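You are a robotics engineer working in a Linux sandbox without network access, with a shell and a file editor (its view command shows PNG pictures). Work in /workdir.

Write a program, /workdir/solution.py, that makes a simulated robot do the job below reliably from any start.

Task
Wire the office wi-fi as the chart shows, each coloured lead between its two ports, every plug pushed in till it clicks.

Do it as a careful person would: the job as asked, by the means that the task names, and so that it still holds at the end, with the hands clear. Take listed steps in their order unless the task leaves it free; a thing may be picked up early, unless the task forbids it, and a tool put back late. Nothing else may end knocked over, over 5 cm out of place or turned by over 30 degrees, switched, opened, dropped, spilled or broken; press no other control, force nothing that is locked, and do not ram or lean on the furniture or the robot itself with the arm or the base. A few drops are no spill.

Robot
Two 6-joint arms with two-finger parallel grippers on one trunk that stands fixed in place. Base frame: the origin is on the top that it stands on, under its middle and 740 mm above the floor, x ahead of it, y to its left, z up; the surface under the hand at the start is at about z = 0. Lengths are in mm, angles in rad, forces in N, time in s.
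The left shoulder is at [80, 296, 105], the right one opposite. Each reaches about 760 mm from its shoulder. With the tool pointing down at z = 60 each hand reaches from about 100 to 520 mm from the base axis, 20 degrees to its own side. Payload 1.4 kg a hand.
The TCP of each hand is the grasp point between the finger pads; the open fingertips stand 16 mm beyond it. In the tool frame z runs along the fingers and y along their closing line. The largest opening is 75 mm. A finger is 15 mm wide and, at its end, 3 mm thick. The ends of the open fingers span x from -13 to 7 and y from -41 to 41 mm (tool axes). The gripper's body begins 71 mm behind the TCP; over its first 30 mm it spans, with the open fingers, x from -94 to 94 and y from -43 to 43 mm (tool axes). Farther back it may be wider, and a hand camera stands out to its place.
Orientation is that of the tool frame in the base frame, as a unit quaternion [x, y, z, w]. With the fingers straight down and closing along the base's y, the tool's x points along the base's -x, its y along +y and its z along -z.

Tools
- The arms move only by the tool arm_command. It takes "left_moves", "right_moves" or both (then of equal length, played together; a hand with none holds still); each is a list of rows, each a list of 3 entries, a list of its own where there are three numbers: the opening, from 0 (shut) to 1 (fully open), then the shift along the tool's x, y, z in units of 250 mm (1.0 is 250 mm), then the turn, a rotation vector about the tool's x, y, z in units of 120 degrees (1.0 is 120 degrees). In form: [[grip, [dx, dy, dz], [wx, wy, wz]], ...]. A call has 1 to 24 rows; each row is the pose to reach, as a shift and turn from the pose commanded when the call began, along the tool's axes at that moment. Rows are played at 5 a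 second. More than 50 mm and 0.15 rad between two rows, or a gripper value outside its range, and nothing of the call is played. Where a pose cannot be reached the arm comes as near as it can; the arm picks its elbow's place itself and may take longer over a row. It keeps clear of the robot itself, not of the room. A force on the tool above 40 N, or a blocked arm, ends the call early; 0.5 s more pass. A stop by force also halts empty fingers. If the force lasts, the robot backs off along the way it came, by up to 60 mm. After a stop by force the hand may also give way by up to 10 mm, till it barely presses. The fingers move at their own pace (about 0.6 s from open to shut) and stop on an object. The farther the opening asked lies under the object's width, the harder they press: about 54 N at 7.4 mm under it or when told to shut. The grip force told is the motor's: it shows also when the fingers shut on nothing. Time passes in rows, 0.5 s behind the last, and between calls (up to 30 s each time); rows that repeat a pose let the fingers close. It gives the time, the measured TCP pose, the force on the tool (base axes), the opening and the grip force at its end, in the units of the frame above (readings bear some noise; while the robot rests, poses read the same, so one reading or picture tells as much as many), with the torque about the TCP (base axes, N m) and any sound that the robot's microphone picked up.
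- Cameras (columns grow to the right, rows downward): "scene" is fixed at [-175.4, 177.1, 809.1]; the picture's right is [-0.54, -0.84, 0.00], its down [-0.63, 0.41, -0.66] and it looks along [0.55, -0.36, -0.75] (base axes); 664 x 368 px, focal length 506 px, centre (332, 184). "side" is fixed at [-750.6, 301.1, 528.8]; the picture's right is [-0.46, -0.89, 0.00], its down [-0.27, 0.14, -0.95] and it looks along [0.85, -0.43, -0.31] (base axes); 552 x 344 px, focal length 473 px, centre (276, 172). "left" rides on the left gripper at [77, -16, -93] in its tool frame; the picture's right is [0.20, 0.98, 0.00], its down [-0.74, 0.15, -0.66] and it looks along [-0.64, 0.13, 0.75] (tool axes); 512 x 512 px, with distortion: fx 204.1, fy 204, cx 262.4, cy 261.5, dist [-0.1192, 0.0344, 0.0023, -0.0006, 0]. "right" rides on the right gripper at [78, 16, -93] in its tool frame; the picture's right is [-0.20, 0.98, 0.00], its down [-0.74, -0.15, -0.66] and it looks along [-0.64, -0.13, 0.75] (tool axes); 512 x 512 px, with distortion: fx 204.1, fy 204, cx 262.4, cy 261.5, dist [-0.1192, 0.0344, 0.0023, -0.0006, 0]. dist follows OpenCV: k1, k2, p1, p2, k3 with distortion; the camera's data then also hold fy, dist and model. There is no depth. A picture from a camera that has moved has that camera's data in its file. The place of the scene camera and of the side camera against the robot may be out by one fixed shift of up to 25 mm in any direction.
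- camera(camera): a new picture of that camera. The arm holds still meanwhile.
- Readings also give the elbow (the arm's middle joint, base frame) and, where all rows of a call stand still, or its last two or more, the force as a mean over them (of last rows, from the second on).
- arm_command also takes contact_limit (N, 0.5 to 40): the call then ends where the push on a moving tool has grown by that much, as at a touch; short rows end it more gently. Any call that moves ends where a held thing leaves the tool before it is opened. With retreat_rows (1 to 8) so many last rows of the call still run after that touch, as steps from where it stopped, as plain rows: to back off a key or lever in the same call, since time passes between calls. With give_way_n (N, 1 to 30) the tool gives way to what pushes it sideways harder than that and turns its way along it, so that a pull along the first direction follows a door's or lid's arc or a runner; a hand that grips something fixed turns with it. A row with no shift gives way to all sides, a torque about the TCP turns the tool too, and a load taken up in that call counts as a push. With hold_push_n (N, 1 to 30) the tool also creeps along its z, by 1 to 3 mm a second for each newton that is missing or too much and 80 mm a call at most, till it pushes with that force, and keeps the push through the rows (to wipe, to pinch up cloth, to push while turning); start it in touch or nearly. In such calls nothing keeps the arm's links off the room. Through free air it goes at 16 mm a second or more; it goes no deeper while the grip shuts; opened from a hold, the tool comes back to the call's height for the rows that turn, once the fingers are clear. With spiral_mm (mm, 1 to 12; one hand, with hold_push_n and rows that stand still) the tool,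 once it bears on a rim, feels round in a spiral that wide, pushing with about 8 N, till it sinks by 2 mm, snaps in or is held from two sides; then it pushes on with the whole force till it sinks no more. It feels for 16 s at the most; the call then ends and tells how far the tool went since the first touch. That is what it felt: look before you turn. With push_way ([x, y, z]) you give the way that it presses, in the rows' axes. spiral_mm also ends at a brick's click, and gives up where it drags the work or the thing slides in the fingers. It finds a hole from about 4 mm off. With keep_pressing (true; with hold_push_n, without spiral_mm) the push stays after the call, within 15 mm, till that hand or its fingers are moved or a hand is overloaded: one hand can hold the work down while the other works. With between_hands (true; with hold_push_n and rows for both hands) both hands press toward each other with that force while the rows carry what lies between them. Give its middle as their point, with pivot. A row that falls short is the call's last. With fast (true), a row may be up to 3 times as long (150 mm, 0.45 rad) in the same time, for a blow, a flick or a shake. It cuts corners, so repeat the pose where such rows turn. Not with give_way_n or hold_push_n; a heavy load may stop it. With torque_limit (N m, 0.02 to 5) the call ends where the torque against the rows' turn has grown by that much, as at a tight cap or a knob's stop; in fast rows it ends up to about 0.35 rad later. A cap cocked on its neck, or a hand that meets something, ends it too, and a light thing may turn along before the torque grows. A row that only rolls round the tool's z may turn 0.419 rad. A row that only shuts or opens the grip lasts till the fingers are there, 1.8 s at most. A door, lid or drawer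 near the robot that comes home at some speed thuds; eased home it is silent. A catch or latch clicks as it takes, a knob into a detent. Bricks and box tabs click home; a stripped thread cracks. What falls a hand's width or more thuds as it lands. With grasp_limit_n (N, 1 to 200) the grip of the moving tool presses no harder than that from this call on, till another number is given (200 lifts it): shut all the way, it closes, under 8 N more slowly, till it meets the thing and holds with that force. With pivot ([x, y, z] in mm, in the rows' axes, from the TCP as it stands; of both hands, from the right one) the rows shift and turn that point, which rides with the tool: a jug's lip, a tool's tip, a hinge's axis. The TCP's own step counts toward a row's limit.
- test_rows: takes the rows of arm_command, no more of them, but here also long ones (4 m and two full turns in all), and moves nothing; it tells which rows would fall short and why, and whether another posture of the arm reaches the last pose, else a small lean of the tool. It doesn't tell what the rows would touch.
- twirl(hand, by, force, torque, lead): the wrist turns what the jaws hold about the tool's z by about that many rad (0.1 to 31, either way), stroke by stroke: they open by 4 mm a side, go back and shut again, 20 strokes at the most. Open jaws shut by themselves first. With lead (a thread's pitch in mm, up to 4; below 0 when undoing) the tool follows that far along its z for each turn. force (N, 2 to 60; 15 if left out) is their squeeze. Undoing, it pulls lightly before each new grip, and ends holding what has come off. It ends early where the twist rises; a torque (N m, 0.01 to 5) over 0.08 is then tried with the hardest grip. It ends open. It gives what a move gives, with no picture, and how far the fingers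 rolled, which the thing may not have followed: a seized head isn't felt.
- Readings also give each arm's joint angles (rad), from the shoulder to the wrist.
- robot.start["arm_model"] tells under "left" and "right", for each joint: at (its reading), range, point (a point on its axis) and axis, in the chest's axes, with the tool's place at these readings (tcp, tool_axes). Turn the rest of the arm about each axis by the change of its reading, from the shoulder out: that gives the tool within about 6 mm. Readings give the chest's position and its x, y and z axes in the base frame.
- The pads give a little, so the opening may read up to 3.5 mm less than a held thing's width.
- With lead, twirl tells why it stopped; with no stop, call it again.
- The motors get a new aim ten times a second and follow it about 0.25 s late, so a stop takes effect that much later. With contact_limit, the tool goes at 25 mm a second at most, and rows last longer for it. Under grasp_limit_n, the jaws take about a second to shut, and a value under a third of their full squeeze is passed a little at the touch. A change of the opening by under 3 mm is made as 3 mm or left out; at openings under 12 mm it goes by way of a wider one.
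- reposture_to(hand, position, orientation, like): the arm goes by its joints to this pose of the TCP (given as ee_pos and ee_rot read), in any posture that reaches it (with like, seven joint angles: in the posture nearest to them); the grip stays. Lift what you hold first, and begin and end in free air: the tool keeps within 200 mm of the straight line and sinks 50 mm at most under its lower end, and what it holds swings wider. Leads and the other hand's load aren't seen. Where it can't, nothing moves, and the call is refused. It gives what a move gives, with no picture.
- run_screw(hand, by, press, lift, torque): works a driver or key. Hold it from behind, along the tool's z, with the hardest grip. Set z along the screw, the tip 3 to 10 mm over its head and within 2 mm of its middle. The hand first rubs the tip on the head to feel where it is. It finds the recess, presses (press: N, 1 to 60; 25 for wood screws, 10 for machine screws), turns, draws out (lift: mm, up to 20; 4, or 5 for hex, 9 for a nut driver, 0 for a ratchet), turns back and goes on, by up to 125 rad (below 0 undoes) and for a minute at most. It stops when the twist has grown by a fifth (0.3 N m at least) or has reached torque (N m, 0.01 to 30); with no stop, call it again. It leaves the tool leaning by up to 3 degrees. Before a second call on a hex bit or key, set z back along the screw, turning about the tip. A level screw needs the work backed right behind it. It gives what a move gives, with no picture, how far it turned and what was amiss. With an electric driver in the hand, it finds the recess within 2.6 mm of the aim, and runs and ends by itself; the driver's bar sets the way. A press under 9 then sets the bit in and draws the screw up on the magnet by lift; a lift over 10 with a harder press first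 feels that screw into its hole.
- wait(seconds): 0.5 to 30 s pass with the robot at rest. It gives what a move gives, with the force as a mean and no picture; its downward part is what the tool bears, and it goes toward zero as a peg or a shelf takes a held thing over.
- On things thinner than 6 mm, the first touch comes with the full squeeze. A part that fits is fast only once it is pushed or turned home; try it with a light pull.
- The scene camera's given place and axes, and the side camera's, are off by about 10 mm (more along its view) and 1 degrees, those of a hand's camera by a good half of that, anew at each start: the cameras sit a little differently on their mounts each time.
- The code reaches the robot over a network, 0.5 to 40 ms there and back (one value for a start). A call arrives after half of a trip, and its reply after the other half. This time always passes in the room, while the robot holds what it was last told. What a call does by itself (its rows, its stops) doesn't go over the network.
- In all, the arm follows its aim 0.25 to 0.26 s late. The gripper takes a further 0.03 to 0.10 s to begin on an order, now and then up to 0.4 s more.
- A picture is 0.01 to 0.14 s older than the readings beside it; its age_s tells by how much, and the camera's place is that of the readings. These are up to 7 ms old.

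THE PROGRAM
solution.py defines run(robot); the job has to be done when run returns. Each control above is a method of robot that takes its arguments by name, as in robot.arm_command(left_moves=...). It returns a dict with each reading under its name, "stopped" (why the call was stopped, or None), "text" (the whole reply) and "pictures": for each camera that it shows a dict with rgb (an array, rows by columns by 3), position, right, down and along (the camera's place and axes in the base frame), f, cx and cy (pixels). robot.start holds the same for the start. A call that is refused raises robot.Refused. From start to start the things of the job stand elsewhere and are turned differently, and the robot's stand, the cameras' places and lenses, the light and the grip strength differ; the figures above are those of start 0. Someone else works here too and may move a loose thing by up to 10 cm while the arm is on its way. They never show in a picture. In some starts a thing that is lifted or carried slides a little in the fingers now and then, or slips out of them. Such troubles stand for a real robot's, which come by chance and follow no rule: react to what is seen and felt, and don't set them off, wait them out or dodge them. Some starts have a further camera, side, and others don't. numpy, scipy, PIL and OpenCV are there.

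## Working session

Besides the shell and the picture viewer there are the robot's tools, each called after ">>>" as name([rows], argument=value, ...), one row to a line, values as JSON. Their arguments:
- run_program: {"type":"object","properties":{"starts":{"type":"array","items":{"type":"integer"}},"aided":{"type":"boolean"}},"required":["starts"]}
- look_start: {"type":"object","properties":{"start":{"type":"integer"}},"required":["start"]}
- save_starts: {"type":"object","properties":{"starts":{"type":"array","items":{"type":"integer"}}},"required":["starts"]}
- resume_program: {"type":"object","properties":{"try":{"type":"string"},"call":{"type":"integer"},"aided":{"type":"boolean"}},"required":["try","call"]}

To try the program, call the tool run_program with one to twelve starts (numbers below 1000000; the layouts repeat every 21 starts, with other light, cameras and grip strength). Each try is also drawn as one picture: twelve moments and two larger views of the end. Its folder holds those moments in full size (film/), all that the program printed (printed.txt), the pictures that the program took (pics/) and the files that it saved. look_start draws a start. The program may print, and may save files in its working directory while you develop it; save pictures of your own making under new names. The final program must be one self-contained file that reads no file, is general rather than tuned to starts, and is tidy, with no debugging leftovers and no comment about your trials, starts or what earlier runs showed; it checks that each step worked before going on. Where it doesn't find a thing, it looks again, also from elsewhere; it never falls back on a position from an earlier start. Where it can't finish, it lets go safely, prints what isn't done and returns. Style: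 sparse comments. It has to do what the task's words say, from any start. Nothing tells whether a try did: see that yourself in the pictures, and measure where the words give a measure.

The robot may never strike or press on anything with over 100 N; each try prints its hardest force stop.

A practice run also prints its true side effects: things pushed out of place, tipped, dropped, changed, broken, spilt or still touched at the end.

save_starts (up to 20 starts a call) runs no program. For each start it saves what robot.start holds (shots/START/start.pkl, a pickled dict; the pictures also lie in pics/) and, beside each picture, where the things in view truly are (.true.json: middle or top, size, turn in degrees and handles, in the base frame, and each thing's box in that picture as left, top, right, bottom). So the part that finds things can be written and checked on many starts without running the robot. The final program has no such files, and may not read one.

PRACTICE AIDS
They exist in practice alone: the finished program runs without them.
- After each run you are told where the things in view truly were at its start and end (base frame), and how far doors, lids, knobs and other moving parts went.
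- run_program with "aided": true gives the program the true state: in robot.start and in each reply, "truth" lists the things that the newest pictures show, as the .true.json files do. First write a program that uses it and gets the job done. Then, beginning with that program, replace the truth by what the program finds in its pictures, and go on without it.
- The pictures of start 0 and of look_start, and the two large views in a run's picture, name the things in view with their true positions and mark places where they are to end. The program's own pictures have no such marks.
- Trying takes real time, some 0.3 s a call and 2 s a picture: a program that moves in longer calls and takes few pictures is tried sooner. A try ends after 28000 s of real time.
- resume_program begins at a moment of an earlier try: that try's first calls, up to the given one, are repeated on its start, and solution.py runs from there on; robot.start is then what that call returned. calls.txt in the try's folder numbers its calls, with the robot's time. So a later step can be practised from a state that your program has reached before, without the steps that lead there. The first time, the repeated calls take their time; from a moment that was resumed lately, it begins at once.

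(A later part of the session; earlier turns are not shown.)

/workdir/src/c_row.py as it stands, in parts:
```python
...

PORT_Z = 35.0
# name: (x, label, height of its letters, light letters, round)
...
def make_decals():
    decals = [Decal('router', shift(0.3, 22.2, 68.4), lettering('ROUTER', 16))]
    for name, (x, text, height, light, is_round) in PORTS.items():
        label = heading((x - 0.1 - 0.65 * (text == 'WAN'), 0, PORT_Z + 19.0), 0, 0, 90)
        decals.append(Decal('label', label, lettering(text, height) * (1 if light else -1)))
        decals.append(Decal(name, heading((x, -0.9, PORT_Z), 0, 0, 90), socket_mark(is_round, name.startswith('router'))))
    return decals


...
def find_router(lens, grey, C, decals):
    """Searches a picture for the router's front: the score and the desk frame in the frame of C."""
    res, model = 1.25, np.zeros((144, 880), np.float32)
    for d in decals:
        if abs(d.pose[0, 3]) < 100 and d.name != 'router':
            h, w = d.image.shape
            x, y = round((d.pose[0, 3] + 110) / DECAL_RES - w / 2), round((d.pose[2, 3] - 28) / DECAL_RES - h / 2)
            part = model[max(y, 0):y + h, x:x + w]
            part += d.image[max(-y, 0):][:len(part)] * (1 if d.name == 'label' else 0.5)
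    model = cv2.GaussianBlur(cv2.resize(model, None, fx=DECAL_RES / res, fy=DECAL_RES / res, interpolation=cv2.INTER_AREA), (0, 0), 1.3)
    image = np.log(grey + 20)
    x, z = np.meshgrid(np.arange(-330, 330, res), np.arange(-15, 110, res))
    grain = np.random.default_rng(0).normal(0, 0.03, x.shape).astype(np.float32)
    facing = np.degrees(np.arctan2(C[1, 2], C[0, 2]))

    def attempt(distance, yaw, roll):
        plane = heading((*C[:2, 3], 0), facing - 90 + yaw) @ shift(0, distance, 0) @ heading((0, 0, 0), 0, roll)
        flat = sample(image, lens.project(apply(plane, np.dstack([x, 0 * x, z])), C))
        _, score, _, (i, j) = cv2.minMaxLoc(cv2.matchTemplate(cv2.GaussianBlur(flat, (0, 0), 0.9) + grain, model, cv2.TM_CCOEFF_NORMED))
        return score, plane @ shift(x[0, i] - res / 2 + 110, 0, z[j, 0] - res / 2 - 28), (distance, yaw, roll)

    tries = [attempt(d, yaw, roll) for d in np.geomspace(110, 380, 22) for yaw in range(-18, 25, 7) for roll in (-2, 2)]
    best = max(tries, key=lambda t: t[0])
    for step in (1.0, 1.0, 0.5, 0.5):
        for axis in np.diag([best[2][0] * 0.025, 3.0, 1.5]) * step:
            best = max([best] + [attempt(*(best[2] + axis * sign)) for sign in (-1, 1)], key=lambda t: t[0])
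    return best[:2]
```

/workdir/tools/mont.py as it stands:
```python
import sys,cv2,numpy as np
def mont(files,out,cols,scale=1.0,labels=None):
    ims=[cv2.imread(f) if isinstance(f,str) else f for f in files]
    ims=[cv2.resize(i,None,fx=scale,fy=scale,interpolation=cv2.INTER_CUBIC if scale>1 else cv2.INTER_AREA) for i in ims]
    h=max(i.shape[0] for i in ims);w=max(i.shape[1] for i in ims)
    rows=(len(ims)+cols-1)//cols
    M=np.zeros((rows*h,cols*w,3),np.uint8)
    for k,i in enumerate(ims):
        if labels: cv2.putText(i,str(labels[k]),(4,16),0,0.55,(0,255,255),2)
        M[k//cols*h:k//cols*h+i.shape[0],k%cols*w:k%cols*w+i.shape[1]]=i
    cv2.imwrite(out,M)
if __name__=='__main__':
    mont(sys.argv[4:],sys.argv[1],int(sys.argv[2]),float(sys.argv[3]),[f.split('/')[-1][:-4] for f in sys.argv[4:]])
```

```bash
cd /workdir; cat src/e_plug.py; cat tools/lib.py tools/t_cal.py tools/t_plug.py tools/t_desk.py
```

```text
# ---------------------------------------------------------------- plugs

HALF_BODY = 13.0
BOOT_END = -25.0


def ring(x, r):
    a = np.arange(12) * np.pi / 6
    return np.c_[np.full(12, x), r * np.cos(a), r * np.sin(a)]


class Shape:
    """A plug in its own frame: the origin is the body's middle, x points to the tip, z is up when it is plugged in."""

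    def __init__(self, barrel):
        self.barrel = barrel
        self.half_width, self.tip, bevel = (6.0, 23.0, 1.3) if barrel else (7.0, 26.0, 0.8)
        half = np.array([HALF_BODY, self.half_width, 6.0])
        self.body = np.vstack([cuboid(-1, 1, 1, 1) * (half - bevel * (1 - axis)) for axis in np.eye(3)])
        self.boot = np.vstack([ring(-HALF_BODY, 4.6), ring(BOOT_END, 2.7)])
        self.cord = np.vstack([ring(BOOT_END, 4.0), ring(BOOT_END - 14, 12.0)])
        self.nose = np.vstack([ring(HALF_BODY, 2.75), ring(self.tip, 2.75)]) if barrel else cuboid(HALF_BODY, self.tip, 5.85, 4)


SHAPES = {colour: Shape(colour == 'red') for colour in CHART}


def tint(view, colour):
    """How much of each pixel has a lead's colour, from 0 to 1."""
    if colour not in view.tints:
        r, g, b = np.moveaxis(cv2.GaussianBlur(view.rgb, (0, 0), 0.6), 2, 0)
        excess, none, full = {'red': (r - g - np.abs(g - b), 0.0, 0.29), 'yellow': (np.minimum(r, g) - b, 0.08, 0.24),
                              'green': (g - np.maximum(r, b), -0.03, 0.14), 'blue': (b - np.maximum(r, g), -0.03, 0.2)}[colour]
        view.tints[colour] = np.clip((excess / (r + g + b + 20) - none) / (full - none), 0, 1)
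    return view.tints[colour]


class Patch:
    """The part of a picture round a plug, to be compared with drawings of that plug."""

    def __init__(self, lens, view, C, colour, pose, border, ignore=None):
        self.lens, self.C, self.shape = lens, C, SHAPES[colour]
        uv = lens.project(apply(pose, np.vstack([self.shape.body, self.shape.boot])), C)
        self.corner = np.maximum(uv.min(0).astype(int) - border, 0)
        x1, y1 = np.minimum(uv.max(0).astype(int) + border + 2, [lens.w, lens.h])
        self.usable = lens.inside(uv).mean() > 0.7 and min(x1 - self.corner[0], y1 - self.corner[1]) > 6
        if not self.usable:
            return
        region = np.s_[self.corner[1]:y1, self.corner[0]:x1]
        self.seen, self.clear = tint(view, colour)[region], 1 - grow(view.hand[region], 1)
        if ignore is not None:
            self.clear = self.clear * (1 - ignore[region])
        for other in CHART:
            if other != colour:
                self.clear = self.clear * np.where(grow(tint(view, other)[region] > 0.6, 1), 0.3, 1)
        self.usable = (self.draw(pose) * self.clear).sum() > 0.3 * self.draw(pose).sum() > 6

    def paint(self, pose, parts):
        canvas = np.zeros(np.array(self.seen.shape) * 4, np.uint8)
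        for points, value in parts:
            polygon = (self.lens.outline(apply(pose, points), self.C) - self.corner + 0.5) * 4 - 0.5
            cv2.fillPoly(canvas, [np.round(np.clip(polygon, -3000, 3000) * 16).astype(np.int32)], value, shift=4)
        return cv2.resize(canvas, self.seen.shape[::-1], interpolation=cv2.INTER_AREA).astype(np.float32) / 255

    def draw(self, pose, blur=1.0):
        parts = [(self.shape.body, 255), (self.shape.boot, 255)]
        if (inv(pose) @ self.C)[0, 3] > HALF_BODY:
            parts.append((self.shape.nose, 0))
        return cv2.GaussianBlur(self.paint(pose, parts), (0, 0), blur)

    def weights(self, pose, drawn, band):
        return grow(drawn > 0.5, band) * self.clear * ((self.paint(pose, [(self.shape.cord, 255)]) < 0.5) | (drawn > 0.9))

    def mismatch(self, pose):
        """The share of the plug's area that is wrong, in it or close round it."""
        drawn = self.draw(pose)
        w = self.weights(pose, drawn, max(2, round(np.sqrt(drawn.sum()) / 8)))
        error = np.maximum(np.abs(self.seen - drawn) - 0.2, 0) / 0.8
        return (w * error * np.where(self.seen > drawn, 0.7, 1)).sum() / max((w * drawn).sum(), 1)


def fit_plug(patches, pose, expected, spread, blurs=(2.5, 2.5, 1.6, 1.6, 1.0, 1.0, 1.0)):
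    """Refines a plug's pose; `expected` gives the pose that is likely (within `spread`) for a pose."""
    steps = (0.4, 0.4, 0.4, 0.04, 0.03, 0.03)
    for blur in blurs:
        H = np.diag(spread ** -2.0)
        g = H @ log6(inv(expected(pose)) @ pose)
        for patch in patches:
            extra = np.sqrt(blur * blur - 0.99)
            seen = cv2.GaussianBlur(patch.seen * patch.clear, (0, 0), extra) / (cv2.GaussianBlur(patch.clear, (0, 0), extra) + 1e-3)
            drawn = patch.draw(pose, blur)
            J = np.stack([(patch.draw(pose @ se3(d), blur) - patch.draw(pose @ se3(-d), blur)).ravel() / (2 * d.sum())
                          for d in np.diag(steps)], -1)
            r = (drawn - seen).ravel()
            w = patch.weights(pose, drawn, round(2 * blur)).ravel() / (0.2 ** 2 + r * r)
            H, g = H + J.T @ (J * w[:, None]) / 2, g + J.T @ (w * r) / 2
        step = -np.linalg.solve(H, g)
        pose = pose @ se3(step * min(1.3, 4 / max(norm(step[:3]), 15 * norm(step[3:]), 1e-6)))
    return pose


LYING_SPREAD = np.array([30, 30, 1.0, 0.05, 0.05, 1.0])


def lying(pose):
    """The nearest pose flat on the desk."""
    roll = np.degrees(np.arctan2(pose[2, 1], pose[2, 2]))
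    return heading((*pose[:2, 3], 6.2), yaw_of(pose), 0, 90 * round(roll / 90))


def find_plugs(lens, view, colour, ignore=None, near=None, radius=60):
    """The loose plugs of a colour that a picture shows on the desk: (mismatch, pose), best first."""
    x, y = np.meshgrid(np.arange(-480, 520, 1.25), np.arange(-420, 30, 1.25))
    uv = lens.project(np.dstack([x, y, np.full_like(x, 7)]), view.C)
    ignore = np.zeros_like(view.hand) if ignore is None else ignore.copy()
    flat = sample(np.clip(2 * tint(view, colour) - 0.5, 0, 1) * (1 - ignore), uv)
    disc = cv2.getStructuringElement(cv2.MORPH_ELLIPSE, (11, 11)).astype(np.float32)
    solid = cv2.filter2D(flat, -1, disc / disc.sum())
    solid = (solid > 0.72) * (solid + 0.5 * cv2.GaussianBlur(flat, (0, 0), 7))
    solid[np.hypot(x - view.C[0, 3], y - view.C[1, 3]) > min(2.6 * view.C[2, 3] + 60, 330)] = 0
    if near is not None:
        solid[np.hypot(x - near[0], y - near[1]) > radius] = 0
    found = []
    for _ in range(5):
        k = np.unravel_index(solid.argmax(), solid.shape)
        if solid[k] <= 0 or len(found) == 2:
            break
        solid[np.hypot(x - x[k], y - y[k]) < 11] = 0
        starts = [heading((x[k], y[k], 6.2), yaw) @ shift(along, 0, 0) for yaw in range(0, 360, 20) for along in (-4, 4)]
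        border = round(32 * lens.f[0] / norm(starts[0][:3, 3] - view.C[:3, 3]))
        patch = Patch(lens, view, view.C, colour, starts[0], border, ignore)
        if not patch.usable:
            continue
        first = min(starts, key=patch.mismatch)
        other = min((s for s in starts if abs(wrap(yaw_of(s) - yaw_of(first))) > 100), key=patch.mismatch)
        fits = []
        for pose in (first, other):
            close = Patch(lens, view, view.C, colour, pose, border // 3, ignore)
            if close.usable:
                pose = fit_plug([close], pose, lying, LYING_SPREAD * [1, 1, 0.3, 0.3, 0.3, 1], (3.5, 2.5, 2.5, 1.6, 1.6))
                pose = fit_plug([close], pose, lying, LYING_SPREAD, (1.0, 1.0, 1.0))
                fits.append((close.mismatch(pose), pose))
        if fits and min(f[0] for f in fits) < 0.2:
            found.append(min(fits, key=lambda f: f[0]))
            pose = found[-1][1]
            local = apply(inv(pose), np.dstack([x, y, np.full_like(x, 6)]))
            solid[(np.abs(local[..., 0] + 4) < 24) & (np.abs(local[..., 1]) < 10)] = 0
            ignore |= lens.fill([apply(pose, SHAPES[colour].body)], view.C)
    return sorted(found, key=lambda f: f[0])


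import sys,pickle,time,os
sys.path.insert(0,'/workdir/tools')
from mont import mont
for n in sorted(os.listdir('/workdir/src')):
    if n[1]=='_' and n[0]<'w' and n.endswith('.py'): exec(compile(open('/workdir/src/'+n).read(),n,'exec'))
np.set_printoptions(suppress=True,precision=2,linewidth=200)
U=np.array([1,1,1,57.3,57.3,57.3])
def rpose(r): return frame(Rotation.from_quat(r['right_ee_rot']).as_matrix(),r['right_ee_pos'])
def oldviews(run):
    L=pickle.load(open(f'/workdir/runs/{run}/log.pkl','rb')); st=L[0][1]; ch=Chain(st); V=[]; q0=None
    for t,r in L:
        if 'right' in r['pictures']:
            q=np.array(r['last']['right_joint angles'])[ch.used]; v=View(r['pictures']['right'],q,np.zeros(6) if q0 is None else np.sign(q-q0),r['last']['right_width']); v.T=rpose(r['last']); v.truth=r.get('truth'); V.append(v); q0=q
    M=inv(V[0].T)@V[0].read; M=M@se3(np.mean([log6(inv(M)@inv(v.T)@v.read) for v in V],0))
    return Calibration(ch,Lens(st['pictures']['right']),M),V
def overlay(lens,v,C,colour,pose,half=40,k=4,img=None):
    S=SHAPES[colour]; c=lens.project(pose[:3,3],C); o=np.round(c).astype(int)-half
    im=(np.clip(v.rgb/200,0,1)**.7*255).astype(np.uint8) if img is None else np.dstack([np.uint8(img*255)]*3)
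    im=np.pad(im,((200,200),(200,200),(0,0)))[max(o[1]+200,0):,max(o[0]+200,0):][:2*half,:2*half]
    im=cv2.resize(im,None,fx=k,fy=k,interpolation=cv2.INTER_CUBIC)[...,::-1].copy()
    for P in (S.body,S.boot,S.nose): cv2.polylines(im,[np.int32(((lens.outline(apply(pose,P),C)-o+.5)*k-.5)*16)],True,(255,0,255),1,cv2.LINE_AA,4)
    return im
from lib import *
for run in ('004_start0','004_start12','004_start19'):
    cal,V=oldviews(run); t=time.time()
    ok=cal.acquire([V[i] for i in (3,17,21,23,7)]); print(ok,time.time()-t,[len(v.points) for v in cal.views],np.median(np.concatenate([v.misfit for v in cal.views])))
    P0=[cal.predict(v) for v in V]; E=[]
    for v in V:
        if v not in cal.views: p=cal.predict(v); t=time.time(); cal.add(v); E.append(log6(inv(p)@v.C)*U)
    print(time.time()-t,'seq err',np.std(E,0)); print('5-view err',np.std([log6(inv(p)@v.C)*U for p,v in zip(P0,V)],0), np.mean([v.C[:3,3]-p[:3,3] for p,v in zip(P0,V)],0))
    print(log6(inv(se3(cal.theta)@cal.base))*U,np.degrees(cal.theta[OFFSET]),cal.theta[SLACK]*1e3,cal.theta[SAG]*1e3,(cal.theta[MOUNT]-cal.mean[MOUNT])*U)
    pickle.dump((cal,V),open(f'/workdir/view/cal_{run}.pkl','wb'))
from lib import *
for run in ('004_start0','004_start12','004_start19'):
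    cal,V=pickle.load(open(f'/workdir/view/cal_{run}.pkl','rb')); F={}; t=time.time()
    for i,v in enumerate(V):
        if i not in (0,1,3,5,7,17,19,21,23,24): continue
        for c in CHART:
            for m,p in find_plugs(cal.lens,v,c):
                for k in F:
                    if k[0]==c and norm(p[:2,3]-k[1:])<12: break
                else: k=(c,*p[:2,3].round())
                F.setdefault(k,[]).append((i,m,p))
    print(run,time.time()-t)
    for k in sorted(F):
        A=np.array([[*p[:3,3],yaw_of(p)%360,m*100] for i,m,p in F[k]]); pa=[Patch(cal.lens,V[i],V[i].C,k[0],F[k][0][2],8) for i,_,_ in F[k]]
        p=fit_plug([a for a in pa if a.usable],F[k][0][2],lying,LYING_SPREAD*[1,1,5,3,3,1])
        print(k[0],len(A),A.mean(0),A.std(0),'joint',p[:3,3],Rotation.from_matrix(p[:3,:3]).as_euler('ZYX',degrees=True))
from lib import *
from scipy.optimize import minimize
for run in ('004_start0','004_start12','004_start19'):
    cal,V=pickle.load(open(f'/workdir/view/cal_{run}.pkl','rb')); I=[]
    for v in V:
        bad=grow(v.hand|(sum(tint(v,c) for c in CHART)>.3)|(v.rgb[...,0]<v.rgb[...,2]*1.15),5)
        I.append((v.C,np.log(v.grey+5),1-bad))
    def cost(z,x0,y0):
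        tt,ss=np.meshgrid(np.arange(x0-110,x0+110,1.),np.arange(y0-35,y0+35,1.)); G=np.dstack([tt,ss,0*tt+z]); acc=acc2=n=0
        for C,g,ok in I:
            uv=cal.lens.project(G,C); im=sample(g,uv); ok=cv2.erode((sample(ok,uv)>0).astype(np.uint8),np.ones((13,13)))
            d=(cv2.GaussianBlur(im,(0,0),1)-cv2.GaussianBlur(im,(0,0),3))*ok; acc=acc+d; acc2=acc2+d*d; n=n+ok
        return ((acc**2-acc2).sum()/(acc2*(n-1.)).sum())
    for y0 in (-50,-120,-190):
        o=[]
        for x0 in (-150,0,150):
            Z=np.arange(-5,6,1.); c=np.array([cost(z,x0,y0) for z in Z]); k=np.clip(c.argmax(),1,9); o.append((round(Z[k]+(c[k-1]-c[k+1])/2/(c[k-1]+c[k+1]-2*c[k]),2),round(c[k],2)))
        print(run,y0,np.array(o).ravel())
```

View /workdir/start0/pics/000_scene.png

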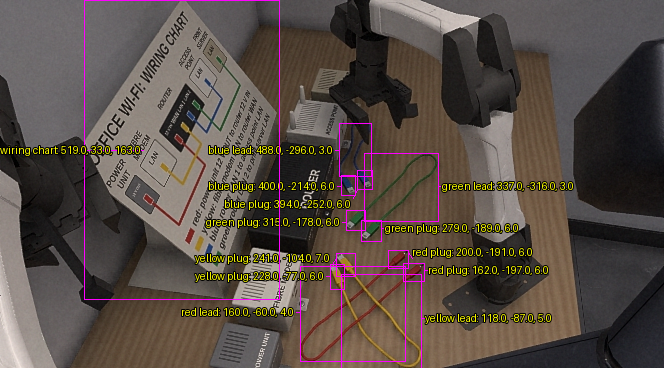

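```bash
cd /workdir; cat tools/t_model2.py; cat tools/mont.py; cat src/kin.py src/x_base.py src/x1.py; ls runs/004_start0 runs/004_start0/pics | head -40; cat shots/0/pics/000_scene.true.json | head -c 3000
```

```text
import sys,pickle,time
exec(''.join(open(f'/workdir/src/{n}.py').read() for n in ('a_geom','b_cam','c_row')))
np.set_printoptions(suppress=True,precision=2,linewidth=200)
p,runs=pickle.load(open('/workdir/view/obs.pkl','rb')); lens=Lens(p); D=make_decals(); U=np.array([1,1,1,57.3,57.3,57.3])
def twist(pt,ax,C):  # camera-frame twist of a unit turn about an axis
    R=C[:3,:3].T; return np.r_[R@np.cross(ax,C[:3,3]-pt),R@ax]
def feats(ch,x):
    T,pts,axs=ch.links(x['q']); C=x['C']; F={}
    ms=[(1.2,(pts[1]+pts[2])/2,2),(.9,(pts[2]+pts[3])/2,3),(.4,pts[3],3),(.4,pts[4],5),(.7,apply(T,[-44,0,-100]),6)]
    tau=np.array([sum(m*np.cross(c-pts[i],[0,0,-9.81e-3])@axs[i] for m,c,l in ms if l>i) for i in range(6)]); x['tau']=tau
    tw=[twist(pts[i],axs[i],C) for i in range(6)]
    F['off']=np.array(tw[1:]).T*.03
    F['sag']=np.array([tw[i]*tau[i] for i in range(1,6)]).T*.01
    F['dir']=np.array([tw[i]*x['dir'][i] for i in range(6)]).T*.003
    F['sgn']=np.array([tw[i]*np.tanh(tau[i]/.05) for i in range(3,6)]).T*.005
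    F['gain']=np.array([tw[i]*(x['q'][i]-ch.zero[i]) for i in range(6)]).T*.01
    F['sin']=np.array([tw[i]*f(x['q'][i]) for i in range(6) for f in (np.sin,np.cos)]).T*.005
    F['sin2']=np.array([tw[i]*f(2*x['q'][i]) for i in range(6) for f in (np.sin,np.cos)]).T*.003
    L=[];A=[]
    for i in range(5):
        a=axs[i]; b=np.cross(a,axs[i+1]) if abs(a@axs[i+1])<.9 else np.cross(a,pts[i+1]-pts[i]); b/=norm(b)
        for e in (a,b,np.cross(a,b)): L.append(np.r_[C[:3,:3].T@e,0,0,0]); A.append(twist(pts[i+1],e,C))
    F['len']=np.array(L).T*1.; F['axis']=np.array(A).T*.003
    return F
def run(use,eps=(.1,.1,.1,.0005,.0005,.0005),show=False):
    ND=len(D)*3; Hs=np.eye(ND)/1.**2; gs=np.zeros(ND); const=0; keep=[]
    for r in runs:
        ch=Chain.__new__(Chain); ch.__dict__=r['ch']; P=[x for x in r['P'] if len(x['obs'])>=3]
        B=P[5]['Ct']@inv(P[5]['C']@se3(r['v'])); rows=[]
        for x in P:
            if 'F' not in x:
                x['F']=feats(ch,x); C0=B@x['C']@se3(r['v'])
                x['F']['base']=jacobian(lambda v:log6(inv(C0)@se3(v)@C0),6)[1]*[50,50,50,.1,.1,.1]
                X=np.array([o[1] for o in x['obs']]); uv=np.array([o[2] for o in x['obs']])
                e,J=jacobian(lambda v:(lens.project(X,x['Ct']@se3(v))-uv).ravel(),6); Jd=np.zeros((len(e),ND))
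                for k,o in enumerate(x['obs']): Jd[2*k:2*k+2,3*o[0]:3*o[0]+3]=jacobian(lambda v:lens.project(o[1]+v,x['Ct']),3)[1]
                x['lin']=(e,J,Jd,log6(inv(x['Ct'])@C0)); x['w']=np.ones(len(e))
            e,J,Jd,d0=x['lin']; A=np.hstack([np.linalg.cholesky(inv(r['H']))*(1 if 'free' not in use else 10),x['F']['base']]+[x['F'][u] for u in use if u!='free'])
            S=np.diag(.13**2/x['w'])+J@np.diag(np.square(eps))@J.T; Lw=inv(np.linalg.cholesky(S)); const+=np.linalg.slogdet(S)[1]
            rows.append((Lw@(e+J@d0),Lw@J@A,Lw@Jd,A,x,S))
        e,A,Jd=[np.concatenate([a[i] for a in rows]) for i in range(3)]
        H=A.T@A+np.eye(A.shape[1]); Hi=inv(H); const+=np.linalg.slogdet(H)[1]+e@e-e@A@Hi@A.T@e
        Hs+=Jd.T@Jd-Jd.T@A@Hi@A.T@Jd; gs+=Jd.T@e-Jd.T@A@Hi@A.T@e; keep.append((e,A,Jd,Hi,rows))
    d=-np.linalg.solve(Hs,gs); nll=(const+gs@d+np.linalg.slogdet(Hs)[1])/2
    for e,A,Jd,Hi,rows in keep:
        th=-Hi@A.T@(e+Jd@d); E=[]
        for _,_,_,Ax,x,S in rows:
            e,J,Jd,d0=x['lin']; r=e+J@(d0+Ax@th)+Jd@d; ep=-np.diag(np.square(eps))@J.T@np.linalg.solve(S,r); r=r+J@ep; E.append(ep)
            if show: x['w']=1/(1+(r/.3)**2)
        if show>1:
            i=12; print('mount',th[:6])
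            for u in use:
                if u=='free': continue
                n=x['F'][u].shape[1]; print(' ',u,th[i:i+n],'+-',np.sqrt(np.diag(Hi))[i:i+n]) if n<7 else 0; i+=n
            print('  eps',np.std(E,0)*U)
    if show>1: print(d.reshape(-1,3).T)
    return nll
allf=['off','sag','dir','sgn','gain','sin','len','axis']
for _ in range(3): run(allf,show=1)
print('all',run(allf,show=2))
print('off',run(['off']))
for u in allf[1:]+['sin2','free']: print('off+',u,round(run(['off',u])),' all-',round(run([a for a in allf if a!=u] if u in allf else allf+[u])))
for k in (.1,.3,1,2,4): print(k,run(allf,np.array((.1,.1,.1,.0005,.0005,.0005))*k))
import sys,cv2,numpy as np
def mont(files,out,cols,scale=1.0,labels=None):
    ims=[cv2.imread(f) if isinstance(f,str) else f for f in files]
    ims=[cv2.resize(i,None,fx=scale,fy=scale,interpolation=cv2.INTER_CUBIC if scale>1 else cv2.INTER_AREA) for i in ims]
    h=max(i.shape[0] for i in ims);w=max(i.shape[1] for i in ims)
    rows=(len(ims)+cols-1)//cols
    M=np.zeros((rows*h,cols*w,3),np.uint8)
    for k,i in enumerate(ims):
        if labels: cv2.putText(i,str(labels[k]),(4,16),0,0.55,(0,255,255),2)
        M[k//cols*h:k//cols*h+i.shape[0],k%cols*w:k%cols*w+i.shape[1]]=i
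    cv2.imwrite(out,M)
if __name__=='__main__':
    mont(sys.argv[4:],sys.argv[1],int(sys.argv[2]),float(sys.argv[3]),[f.split('/')[-1][:-4] for f in sys.argv[4:]])
import numpy as np
from scipy.spatial.transform import Rotation as Rot
def rotm(v): return Rot.from_rotvec(v).as_matrix()
def rotv(R): return Rot.from_matrix(R).as_rotvec()
class Kin:
    def __init__(s,start,hand='right'):
        m=start['arm_model'][hand]; s.idx=[i for i,a in enumerate(m['axis']) if np.linalg.norm(a)>0.5]
        C=np.array(start['chest axes']).T; c=np.array(start['chest position'])
        s.at=np.array(m['at'])[s.idx]; s.lim=np.array(m['range'])[s.idx]
        s.pt=np.array(m['point'])[s.idx]@C.T+c; s.ax=np.array(m['axis'])[s.idx]@C.T
        s.ax/=np.linalg.norm(s.ax,axis=1)[:,None]
        s.T0=np.eye(4); s.T0[:3,:3]=Rot.from_matrix(C@np.array(m['tool_axes']).T).as_matrix(); s.T0[:3,3]=C@m['tcp']+c
    def fk(s,q,jac=False):
        A=np.eye(4); P=[];W=[]
        for i in range(6):
            P.append(A[:3,:3]@s.pt[i]+A[:3,3]); W.append(A[:3,:3]@s.ax[i])
            R=rotm(s.ax[i]*(q[i]-s.at[i])); B=np.eye(4); B[:3,:3]=R; B[:3,3]=s.pt[i]-R@s.pt[i]; A=A@B
        T=A@s.T0
        if not jac: return T
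        P=np.array(P);W=np.array(W)
        return T,np.vstack([np.cross(W,T[:3,3]-P).T,W.T])
    def ik(s,T,q=None):
        q=np.array(s.at if q is None else q,float)
        for _ in range(60):
            M,J=s.fk(q,True); e=np.r_[T[:3,3]-M[:3,3],200*rotv(T[:3,:3]@M[:3,:3].T)]; J[3:]*=200
            if np.linalg.norm(e)<0.02: return q
            d=np.linalg.solve(J.T@J+25*np.eye(6),J.T@e); q=q+d*min(1,0.5/np.abs(d).max())
        return None
    def margin(s,q): return np.minimum(q-s.lim[:,0],s.lim[:,1]-q)
import numpy as np, cv2, pickle, time
from scipy.spatial.transform import Rotation as Rot

def pose_of(r, hand='right'):
    T=np.eye(4); T[:3,:3]=Rot.from_quat(r[hand+'_ee_rot']).as_matrix(); T[:3,3]=r[hand+'_ee_pos']; return T
def down(p, yaw, pitch=0.0):
    T=np.eye(4); T[:3,:3]=Rot.from_euler('z',yaw,degrees=True).as_matrix()@Rot.from_euler('y',180-pitch,degrees=True).as_matrix(); T[:3,3]=p; return T
def ts(t,s,z): return np.array([(t+s)*.7071,(s-t)*.7071,z])
class X:
    def __init__(s,robot):
        s.robot=robot; s.r=robot.start; s.grip=1.0; s.log=[]; s.cmd=pose_of(s.r); s.k=Kin(robot.start)
        s.keep('start',robot.start)
    def keep(s,tag,r):
        d={k:r[k] for k in r if k!='pictures'}
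        d['pictures']={c:dict(p) for c,p in r['pictures'].items()}
        d['cmd']=s.cmd.copy(); d['last']={k:v for k,v in s.r.items() if k.startswith('right')}
        s.log.append((tag,d))
    def q(s): return np.array(s.r['right_joint angles'])[s.k.idx]
    def ok(s,T):
        q=s.k.ik(T,s.q()); return q is not None and s.k.margin(q).min()>0.03
    def play(s,path,tag='go',**kw):
        for i in range(0,len(path),24):
            rows=[]
            for T in path[i:i+24]:
                D=np.linalg.inv(s.cmd)@T
                rows.append([s.grip,list(D[:3,3]/250),list(rotv(D[:3,:3])/np.radians(120))])
            t=time.time()
            s.r=s.robot.arm_command(right_moves=rows,**kw)
            s.cmd=T.copy(); M=pose_of(s.r); E=np.linalg.inv(T)@M
            extra=[l for l in s.r['text'].split('\n') if not l.startswith(('left_','right_','chest','clock','right joints'))]
            print(tag,'t',s.r['clock'],'pos',M[:3,3].round(1),'err',(M[:3,3]-T[:3,3]).round(1),np.degrees(rotv(E[:3,:3])).round(2),'F',s.r['right_force'],'w',s.r['right_width'],s.r['stopped'],extra,round(time.time()-t,2))
            if s.r['stopped'] or 'out of reach' in s.r['text']: s.cmd=M
            s.keep(tag,s.r)
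        return s.r
    def goj(s,T,tag='goj',hold=0,**kw):
        q0=s.k.ik(s.cmd,s.q()); q1=s.k.ik(T,q0)
        for n in range(1,100):
            path=[s.k.fk(q0+(q1-q0)*k/n) for k in range(n+1)]
            if all(np.linalg.norm(a[:3,3]-b[:3,3])<40 and np.linalg.norm(rotv(a[:3,:3].T@b[:3,:3]))<0.14 for a,b in zip(path,path[1:])): break
        return s.play(path[1:]+[T]*hold,tag,**kw)
    def go(s,T,step=30,tag='go',hold=0,**kw):
        D=np.linalg.inv(s.cmd)@T; rv=rotv(D[:3,:3])
        n=int(max(1,np.ceil(np.linalg.norm(D[:3,3])/step),np.ceil(np.linalg.norm(rv)/0.14)))
        path=[]
        for k in range(1,n+1):
            H=np.eye(4); H[:3,3]=D[:3,3]*k/n; H[:3,:3]=rotm(rv*k/n); path.append(s.cmd@H)
        return s.play(path+[T]*hold,tag,**kw)
    def pic(s,tag='pic',cam='right'):
        r=s.robot.camera(camera=cam); s.keep(tag,r); return r
    def save(s):
        pickle.dump(s.log,open('log.pkl','wb'))
def run(robot):
    x=X(robot)
    x.goj(down([330,-300,170],10,20))
    x.goj(down([330,-300,330],30,60))
    for g in (1,.66,.33,.187,0,1):
        x.grip=g; x.go(x.cmd,hold=4); x.pic('w')
    x.goj(down([300,-330,170],-40,15))
    for g in (1,.66,.33,.187,0,.33):
        x.grip=g; x.go(x.cmd,hold=4); x.pic('t')
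    # left camera looks at the right hand
    kl=Kin(robot.start,'left'); L=pose_of(robot.start,'left')
    def goleft(T):
        nonlocal L
        q0=kl.ik(L); q1=kl.ik(T,q0); print('left',q1,kl.margin(q1))
        path=[kl.fk(q0+(q1-q0)*k/22) for k in range(1,23)]
        rows=[[1,list((np.linalg.inv(L)@P)[:3,3]/250),list(rotv((np.linalg.inv(L)@P)[:3,:3])/np.radians(120))] for P in path]
        r=robot.arm_command(left_moves=rows); L=T; print(r['left_ee_pos'],r['stopped'])
    goleft(down([200,100,380],-75,70))
    for p,yaw,pitch in (([240,-50,230],15,30),([240,-50,230],105,30),([240,-50,230],60,30)):
        x.goj(down(p,yaw,pitch)); x.pic('l','left'); x.pic('r')
    x.save()
runs/004_start0:
calls.txt
film
film.png
log.pkl
pics
printed.txt
sfm.pkl
solution.py

runs/004_start0/pics:
000_left.json
000_left.png
000_right.json
000_right.png
000_scene.json
000_scene.png
000_side.json
000_side.png
002_right.json
002_right.png
004_right.json
004_right.png
006_right.json
006_right.png
009_right.json
009_right.png
011_right.json
011_right.png
013_right.json
013_right.png
015_right.json
015_right.png
017_right.json
017_right.png
020_right.json
020_right.png
022_right.json
022_right.png
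024_right.json
{"time_s": 0.0, "things": [{"name": "red lead", "centre": [160.0, -60.0, 4.0], "corners": [[127.0, 39.0, 3.0], [160.0, -176.0, 6.0], [196.0, -170.0, 6.0], [153.0, 43.0, 2.0]], "top_z": 7.0, "box": [300, 266, 405, 361]}, {"name": "red plug", "centre": [162.0, -197.0, 6.0], "size": [12.0, 12.0, 48.0], "yaw": -173.0, "tilt": 90, "foot_top_z": [0.0, 12.0], "box": [403, 263, 424, 281]}, {"name": "red plug", "centre": [200.0, -191.0, 6.0], "size": [12.0, 12.0, 48.0], "yaw": -170.0, "tilt": 90, "foot_top_z": [0.0, 12.0], "box": [388, 250, 408, 268]}, {"name": "yellow lead", "centre": [118.0, -87.0, 5.0], "corners": [[39.0, -79.0, 2.0], [38.0, -109.0, 2.0], [218.0, -104.0, 8.0], [206.0, -72.0, 7.0]], "top_z": 8.0, "box": [341, 274, 421, 368]}, {"name": "yellow plug", "centre": [241.0, -104.0, 7.0], "size": [14.0, 12.0, 51.0], "yaw": -91.0, "tilt": 87, "foot_top_z": [-1.0, 14.0], "box": [336, 253, 355, 276]}, {"name": "yellow plug", "centre": [228.0, -77.0, 6.0], "size": [14.0, 12.0, 51.0], "yaw": -104.0, "tilt": 88, "foot_top_z": [0.0, 13.0], "box": [330, 264, 344, 289]}, {"name": "blue lead", "centre": [488.0, -296.0, 3.0], "corners": [[423.0, -219.0, 6.0], [417.0, -256.0, 6.0], [536.0, -363.0, 2.0], [551.0, -346.0, 2.0]], "top_z": 6.0, "box": [339, 123, 371, 176]}, {"name": "blue plug", "centre": [394.0, -252.0, 6.0], "size": [14.0, 12.0, 51.0], "yaw": 80.0, "tilt": 90, "foot_top_z": [0.0, 12.0], "box": [357, 170, 372, 189]}, {"name": "blue plug", "centre": [400.0, -214.0, 6.0], "size": [14.0, 12.0, 51.0], "yaw": 80.0, "tilt": 90, "foot_top_z": [0.0, 12.0], "box": [341, 175, 355, 195]}, {"name": "green lead", "centre": [337.0, -316.0, 3.0], "corners": [[286.0, -212.0, 6.0], [349.0, -412.0, 2.0], [379.0, -407.0, 2.0], [322.0, -201.0, 6.0]], "top_z": 6.0, "box": [364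, 153, 438, 221]}, {"name": "green plug", "centre": [279.0, -189.0, 6.0], "size": [14.0, 12.0, 51.0], "yaw": 17.0, "tilt": 90, "foot_top_z": [0.0, 12.0], "box": [361, 220, 381, 241]}, {"name": "green plug", "centre": [315.0, -178.0, 6.0], "size": [14.0, 12.0, 51.0], "yaw": 17.0, "tilt": 90, "foot_top_z": [0.0, 12.0], "box": [346, 210, 365, 230]}, {"name": "wiring chart", "centre": [519.0, 33.0, 163.0], "size": [420.0, 183.0, 325.0], "yaw": -42.0, "tilt": 0, "foot_top_z": [0.0, 325.0], "box": [84, 0, 279, 299]}]}
```

```bash
cd /workdir; sed -i 's/^PORT_Z = 35.0/PORT_Z = 38.0/; s/shift(0.3, 22.2, 68.4)/shift(0.3, 21.8, 72.0)/; s/(x, -0.9, PORT_Z)/(x, -0.35, PORT_Z)/; s/(d.pose\[2, 3\] - 28)/(d.pose[2, 3] - PORT_Z + 7)/; s/z\[j, 0\] - res \/ 2 - 28)/z[j, 0] - res \/ 2 - PORT_Z + 7)/' src/c_row.py; cd tools; time python t_cal.py; time python t_desk.py; time python t_plug.py
```

```text
True 4.254361629486084 [14, 9, 10, 12, 10] 0.09314505044914864
0.08918142318725586 seq err [0.29 0.2  0.35 0.05 0.06 0.05]
5-view err [0.57 0.28 0.61 0.06 0.09 0.06] [-0.4  -0.08 -0.19]
[ 363.37 -132.62   -8.95   -0.62    1.64  -44.63] [-0.    0.74  0.46 -0.63 -0.96 -1.64] [2.93 0.67 0.48 0.65 1.9  1.34] [ 0.    0.8   0.88  7.69 31.16 -0.  ] [-0.84  0.02 -0.61 -0.08  0.32 -0.17]
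True 4.083651304244995 [15, 8, 10, 14, 12] 0.08380098248257249
0.0811617374420166 seq err [0.13 0.22 0.15 0.05 0.05 0.05]
5-view err [0.2  0.21 0.19 0.07 0.04 0.05] [ 0.   -0.06 -0.39]
[392.28 -99.87  -3.68  -0.35   0.97 -44.94] [-0.    0.28  0.2   1.83 -0.41 -2.64] [3.02 0.71 0.47 0.53 1.69 1.12] [ 0.    0.64  0.91  6.36 29.33 -0.  ] [ 0.84 -0.15  0.07 -0.1  -0.34  0.13]
True 4.479830980300903 [10, 8, 14, 12, 14] 0.08458502184958719
0.08552908897399902 seq err [0.21 0.18 0.21 0.04 0.06 0.05]
5-view err [0.18 0.15 0.2  0.04 0.06 0.08] [ 0.01 -0.41 -0.89]
[ 395.48 -101.88   -7.43   -0.87    1.39  -45.28] [ 0.    0.62  0.03  1.25  0.75 -0.5 ] [2.46 0.69 0.55 0.59 1.45 1.13] [ 0.    0.83  1.17  7.22 30.61 -0.  ] [-1.11  0.05 -0.29 -0.    0.44 -0.19]
004_start0 -50 [-0.23  0.78 -0.22  0.77 -0.16  0.78]
004_start0 -120 [-0.07  0.82 -0.29  0.8  -0.32  0.77]
004_start0 -190 [1.09 0.8  0.6  0.77 0.17 0.73]
004_start12 -50 [-0.06  0.85 -0.15  0.81 -0.1   0.78]
004_start12 -120 [-0.22  0.84 -0.2   0.84 -0.16  0.83]
004_start12 -190 [-3.4   0.79  0.91  0.79  1.69  0.79]
004_start19 -50 [-0.53  0.63 -0.11  0.61 -0.07  0.59]
004_start19 -120 [ 0.01  0.71 -0.14  0.7  -0.06  0.69]
004_start19 -190 [0.69 0.73 1.13 0.73 0.68 0.7 ]
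004_start0 5.487233877182007
blue 9 [ 80.12 -32.58   5.63 213.47   1.36] [0.6  0.77 0.71 1.92 1.22] joint [ 79.99 -32.47   5.66] [-146.65    1.88  -12.88]
blue 7 [102.   -63.63   5.56 213.82   0.42] [0.66 0.84 0.99 1.62 0.34] joint [101.84 -63.77   5.56] [-146.14    2.42   -9.64]
green 6 [ -21.57 -102.55    6.23  210.58    4.37] [ 0.93  1.04  1.02 87.51  5.33] joint [ -22.89 -101.67    5.87] [149.34   2.63  -4.59]
green 8 [ -4.59 -68.58   6.46 149.72   0.69] [0.28 0.46 0.93 3.5  0.34] joint [ -4.97 -68.39   6.13] [150.42   1.81  -5.5 ]
red 2 [ -99.96 -189.99    4.59  320.04    0.55] [0.94 0.09 0.53 0.67 0.42] joint [-100.91 -189.88    6.19] [-39.19  -2.36  12.67]
red 2 [ -78.74 -158.51    4.2   323.49    0.72] [1.52 0.07 0.42 0.08 0.01] joint [ -78.73 -158.94    6.23] [-35.02  -0.1   -6.78]
yellow 5 [-140.09  -59.25    6.86   32.7     0.62] [0.83 0.86 1.09 3.38 0.35] joint [-140.39  -58.79    6.22] [31.86  3.22  0.77]
yellow 5 [-112.6   -69.27    7.7    45.92    4.85] [0.89 0.96 1.18 2.87 5.95] joint [-112.65  -68.88    7.03] [44.98  2.29  3.57]
004_start12 6.106157302856445
blue 10 [ 63.45 -60.07   4.71 151.81   1.93] [1.46 1.36 0.92 1.98 1.87] joint [ 62.67 -61.39   5.5 ] [153.98   0.37 -35.57]
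blue 9 [ 77.92 -26.33   4.98 150.89   2.2 ] [0.72 1.05 0.66 3.07 1.65] joint [ 77.89 -27.26   5.98] [151.55  -0.33  21.49]
green 4 [  86.3  -187.34    6.38  190.46    0.5 ] [0.31 0.26 0.66 0.77 0.12] joint [  86.46 -187.26    6.6 ] [-169.89    7.91   -6.26]
green 3 [  95.38 -223.77    6.22  193.31    1.63] [0.55 0.39 0.43 2.37 1.39] joint [  95.71 -223.77    6.62] [-164.29    6.26    6.17]
red 2 [-113.05 -179.      4.93  337.37    0.74] [0.77 0.37 1.39 0.74 0.22] joint [-111.62 -179.29    5.84] [-20.99   0.94   3.88]
red 4 [ -98.05 -143.9     5.81  339.53    1.05] [0.83 0.56 1.2  1.33 0.48] joint [ -97.49 -144.04    5.71] [-20.81   0.81  12.21]
yellow 7 [-52.43 -77.84   6.89 328.53   0.33] [0.69 0.73 0.8  1.96 0.25] joint [-51.88 -77.41   6.13] [-31.75   2.44   1.38]
yellow 10 [-31.65 -45.41   6.17 328.88   0.49] [0.46 0.59 0.66 1.92 0.29] joint [-31.08 -45.69   6.26] [-31.63   2.73   4.57]
004_start19 5.182370662689209
blue 8 [143.59 -68.14   4.66 167.44   2.24] [ 1.06  0.93  0.97 59.71  2.06] joint [142.94 -68.89   5.82] [144.12   0.48  24.02]
blue 7 [164.65 -36.13   5.23 170.7    3.03] [ 1.61  0.75  0.95 66.45  2.78] joint [163.84 -37.04   6.06] [142.53   1.42  22.31]
green 3 [  68.04 -203.49    7.48  161.33    1.5 ] [0.75 0.57 0.9  2.06 1.22] joint [  68.35 -203.73    6.7 ] [161.48   5.31  -1.02]
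green 6 [  80.54 -167.83    6.83  188.11    3.42] [ 1.38  1.    1.38 64.21  4.84] joint [  80.33 -167.44    5.44] [157.73   6.95 -11.78]
red 2 [ -42.83 -201.73    4.17  331.44    1.01] [0.96 0.01 1.09 0.36 0.47] joint [ -42.6  -202.19    5.71] [-27.63   1.32   0.44]
red 4 [ -23.79 -167.66    3.88  332.62    1.01] [1.5  0.3  0.81 2.27 0.77] joint [ -24.68 -168.1     4.62] [-27.54   0.54  20.17]
yellow 6 [-115.19  -69.35    6.46  337.94    0.42] [0.38 1.07 1.03 0.78 0.23] joint [-114.4   -69.27    6.13] [-22.53   2.19   0.73]
yellow 6 [-99.04 -35.     6.91 338.97   0.89] [0.47 0.53 0.43 1.91 0.57] joint [-98.93 -34.72   6.72] [-21.64   3.27   2.98]
real	0m18.870s
user	0m18.614s
sys	0m0.376s

real	0m8.731s
user	0m8.656s
sys	0m0.272s

real	0m20.551s
user	0m20.273s
sys	0m0.571s
```

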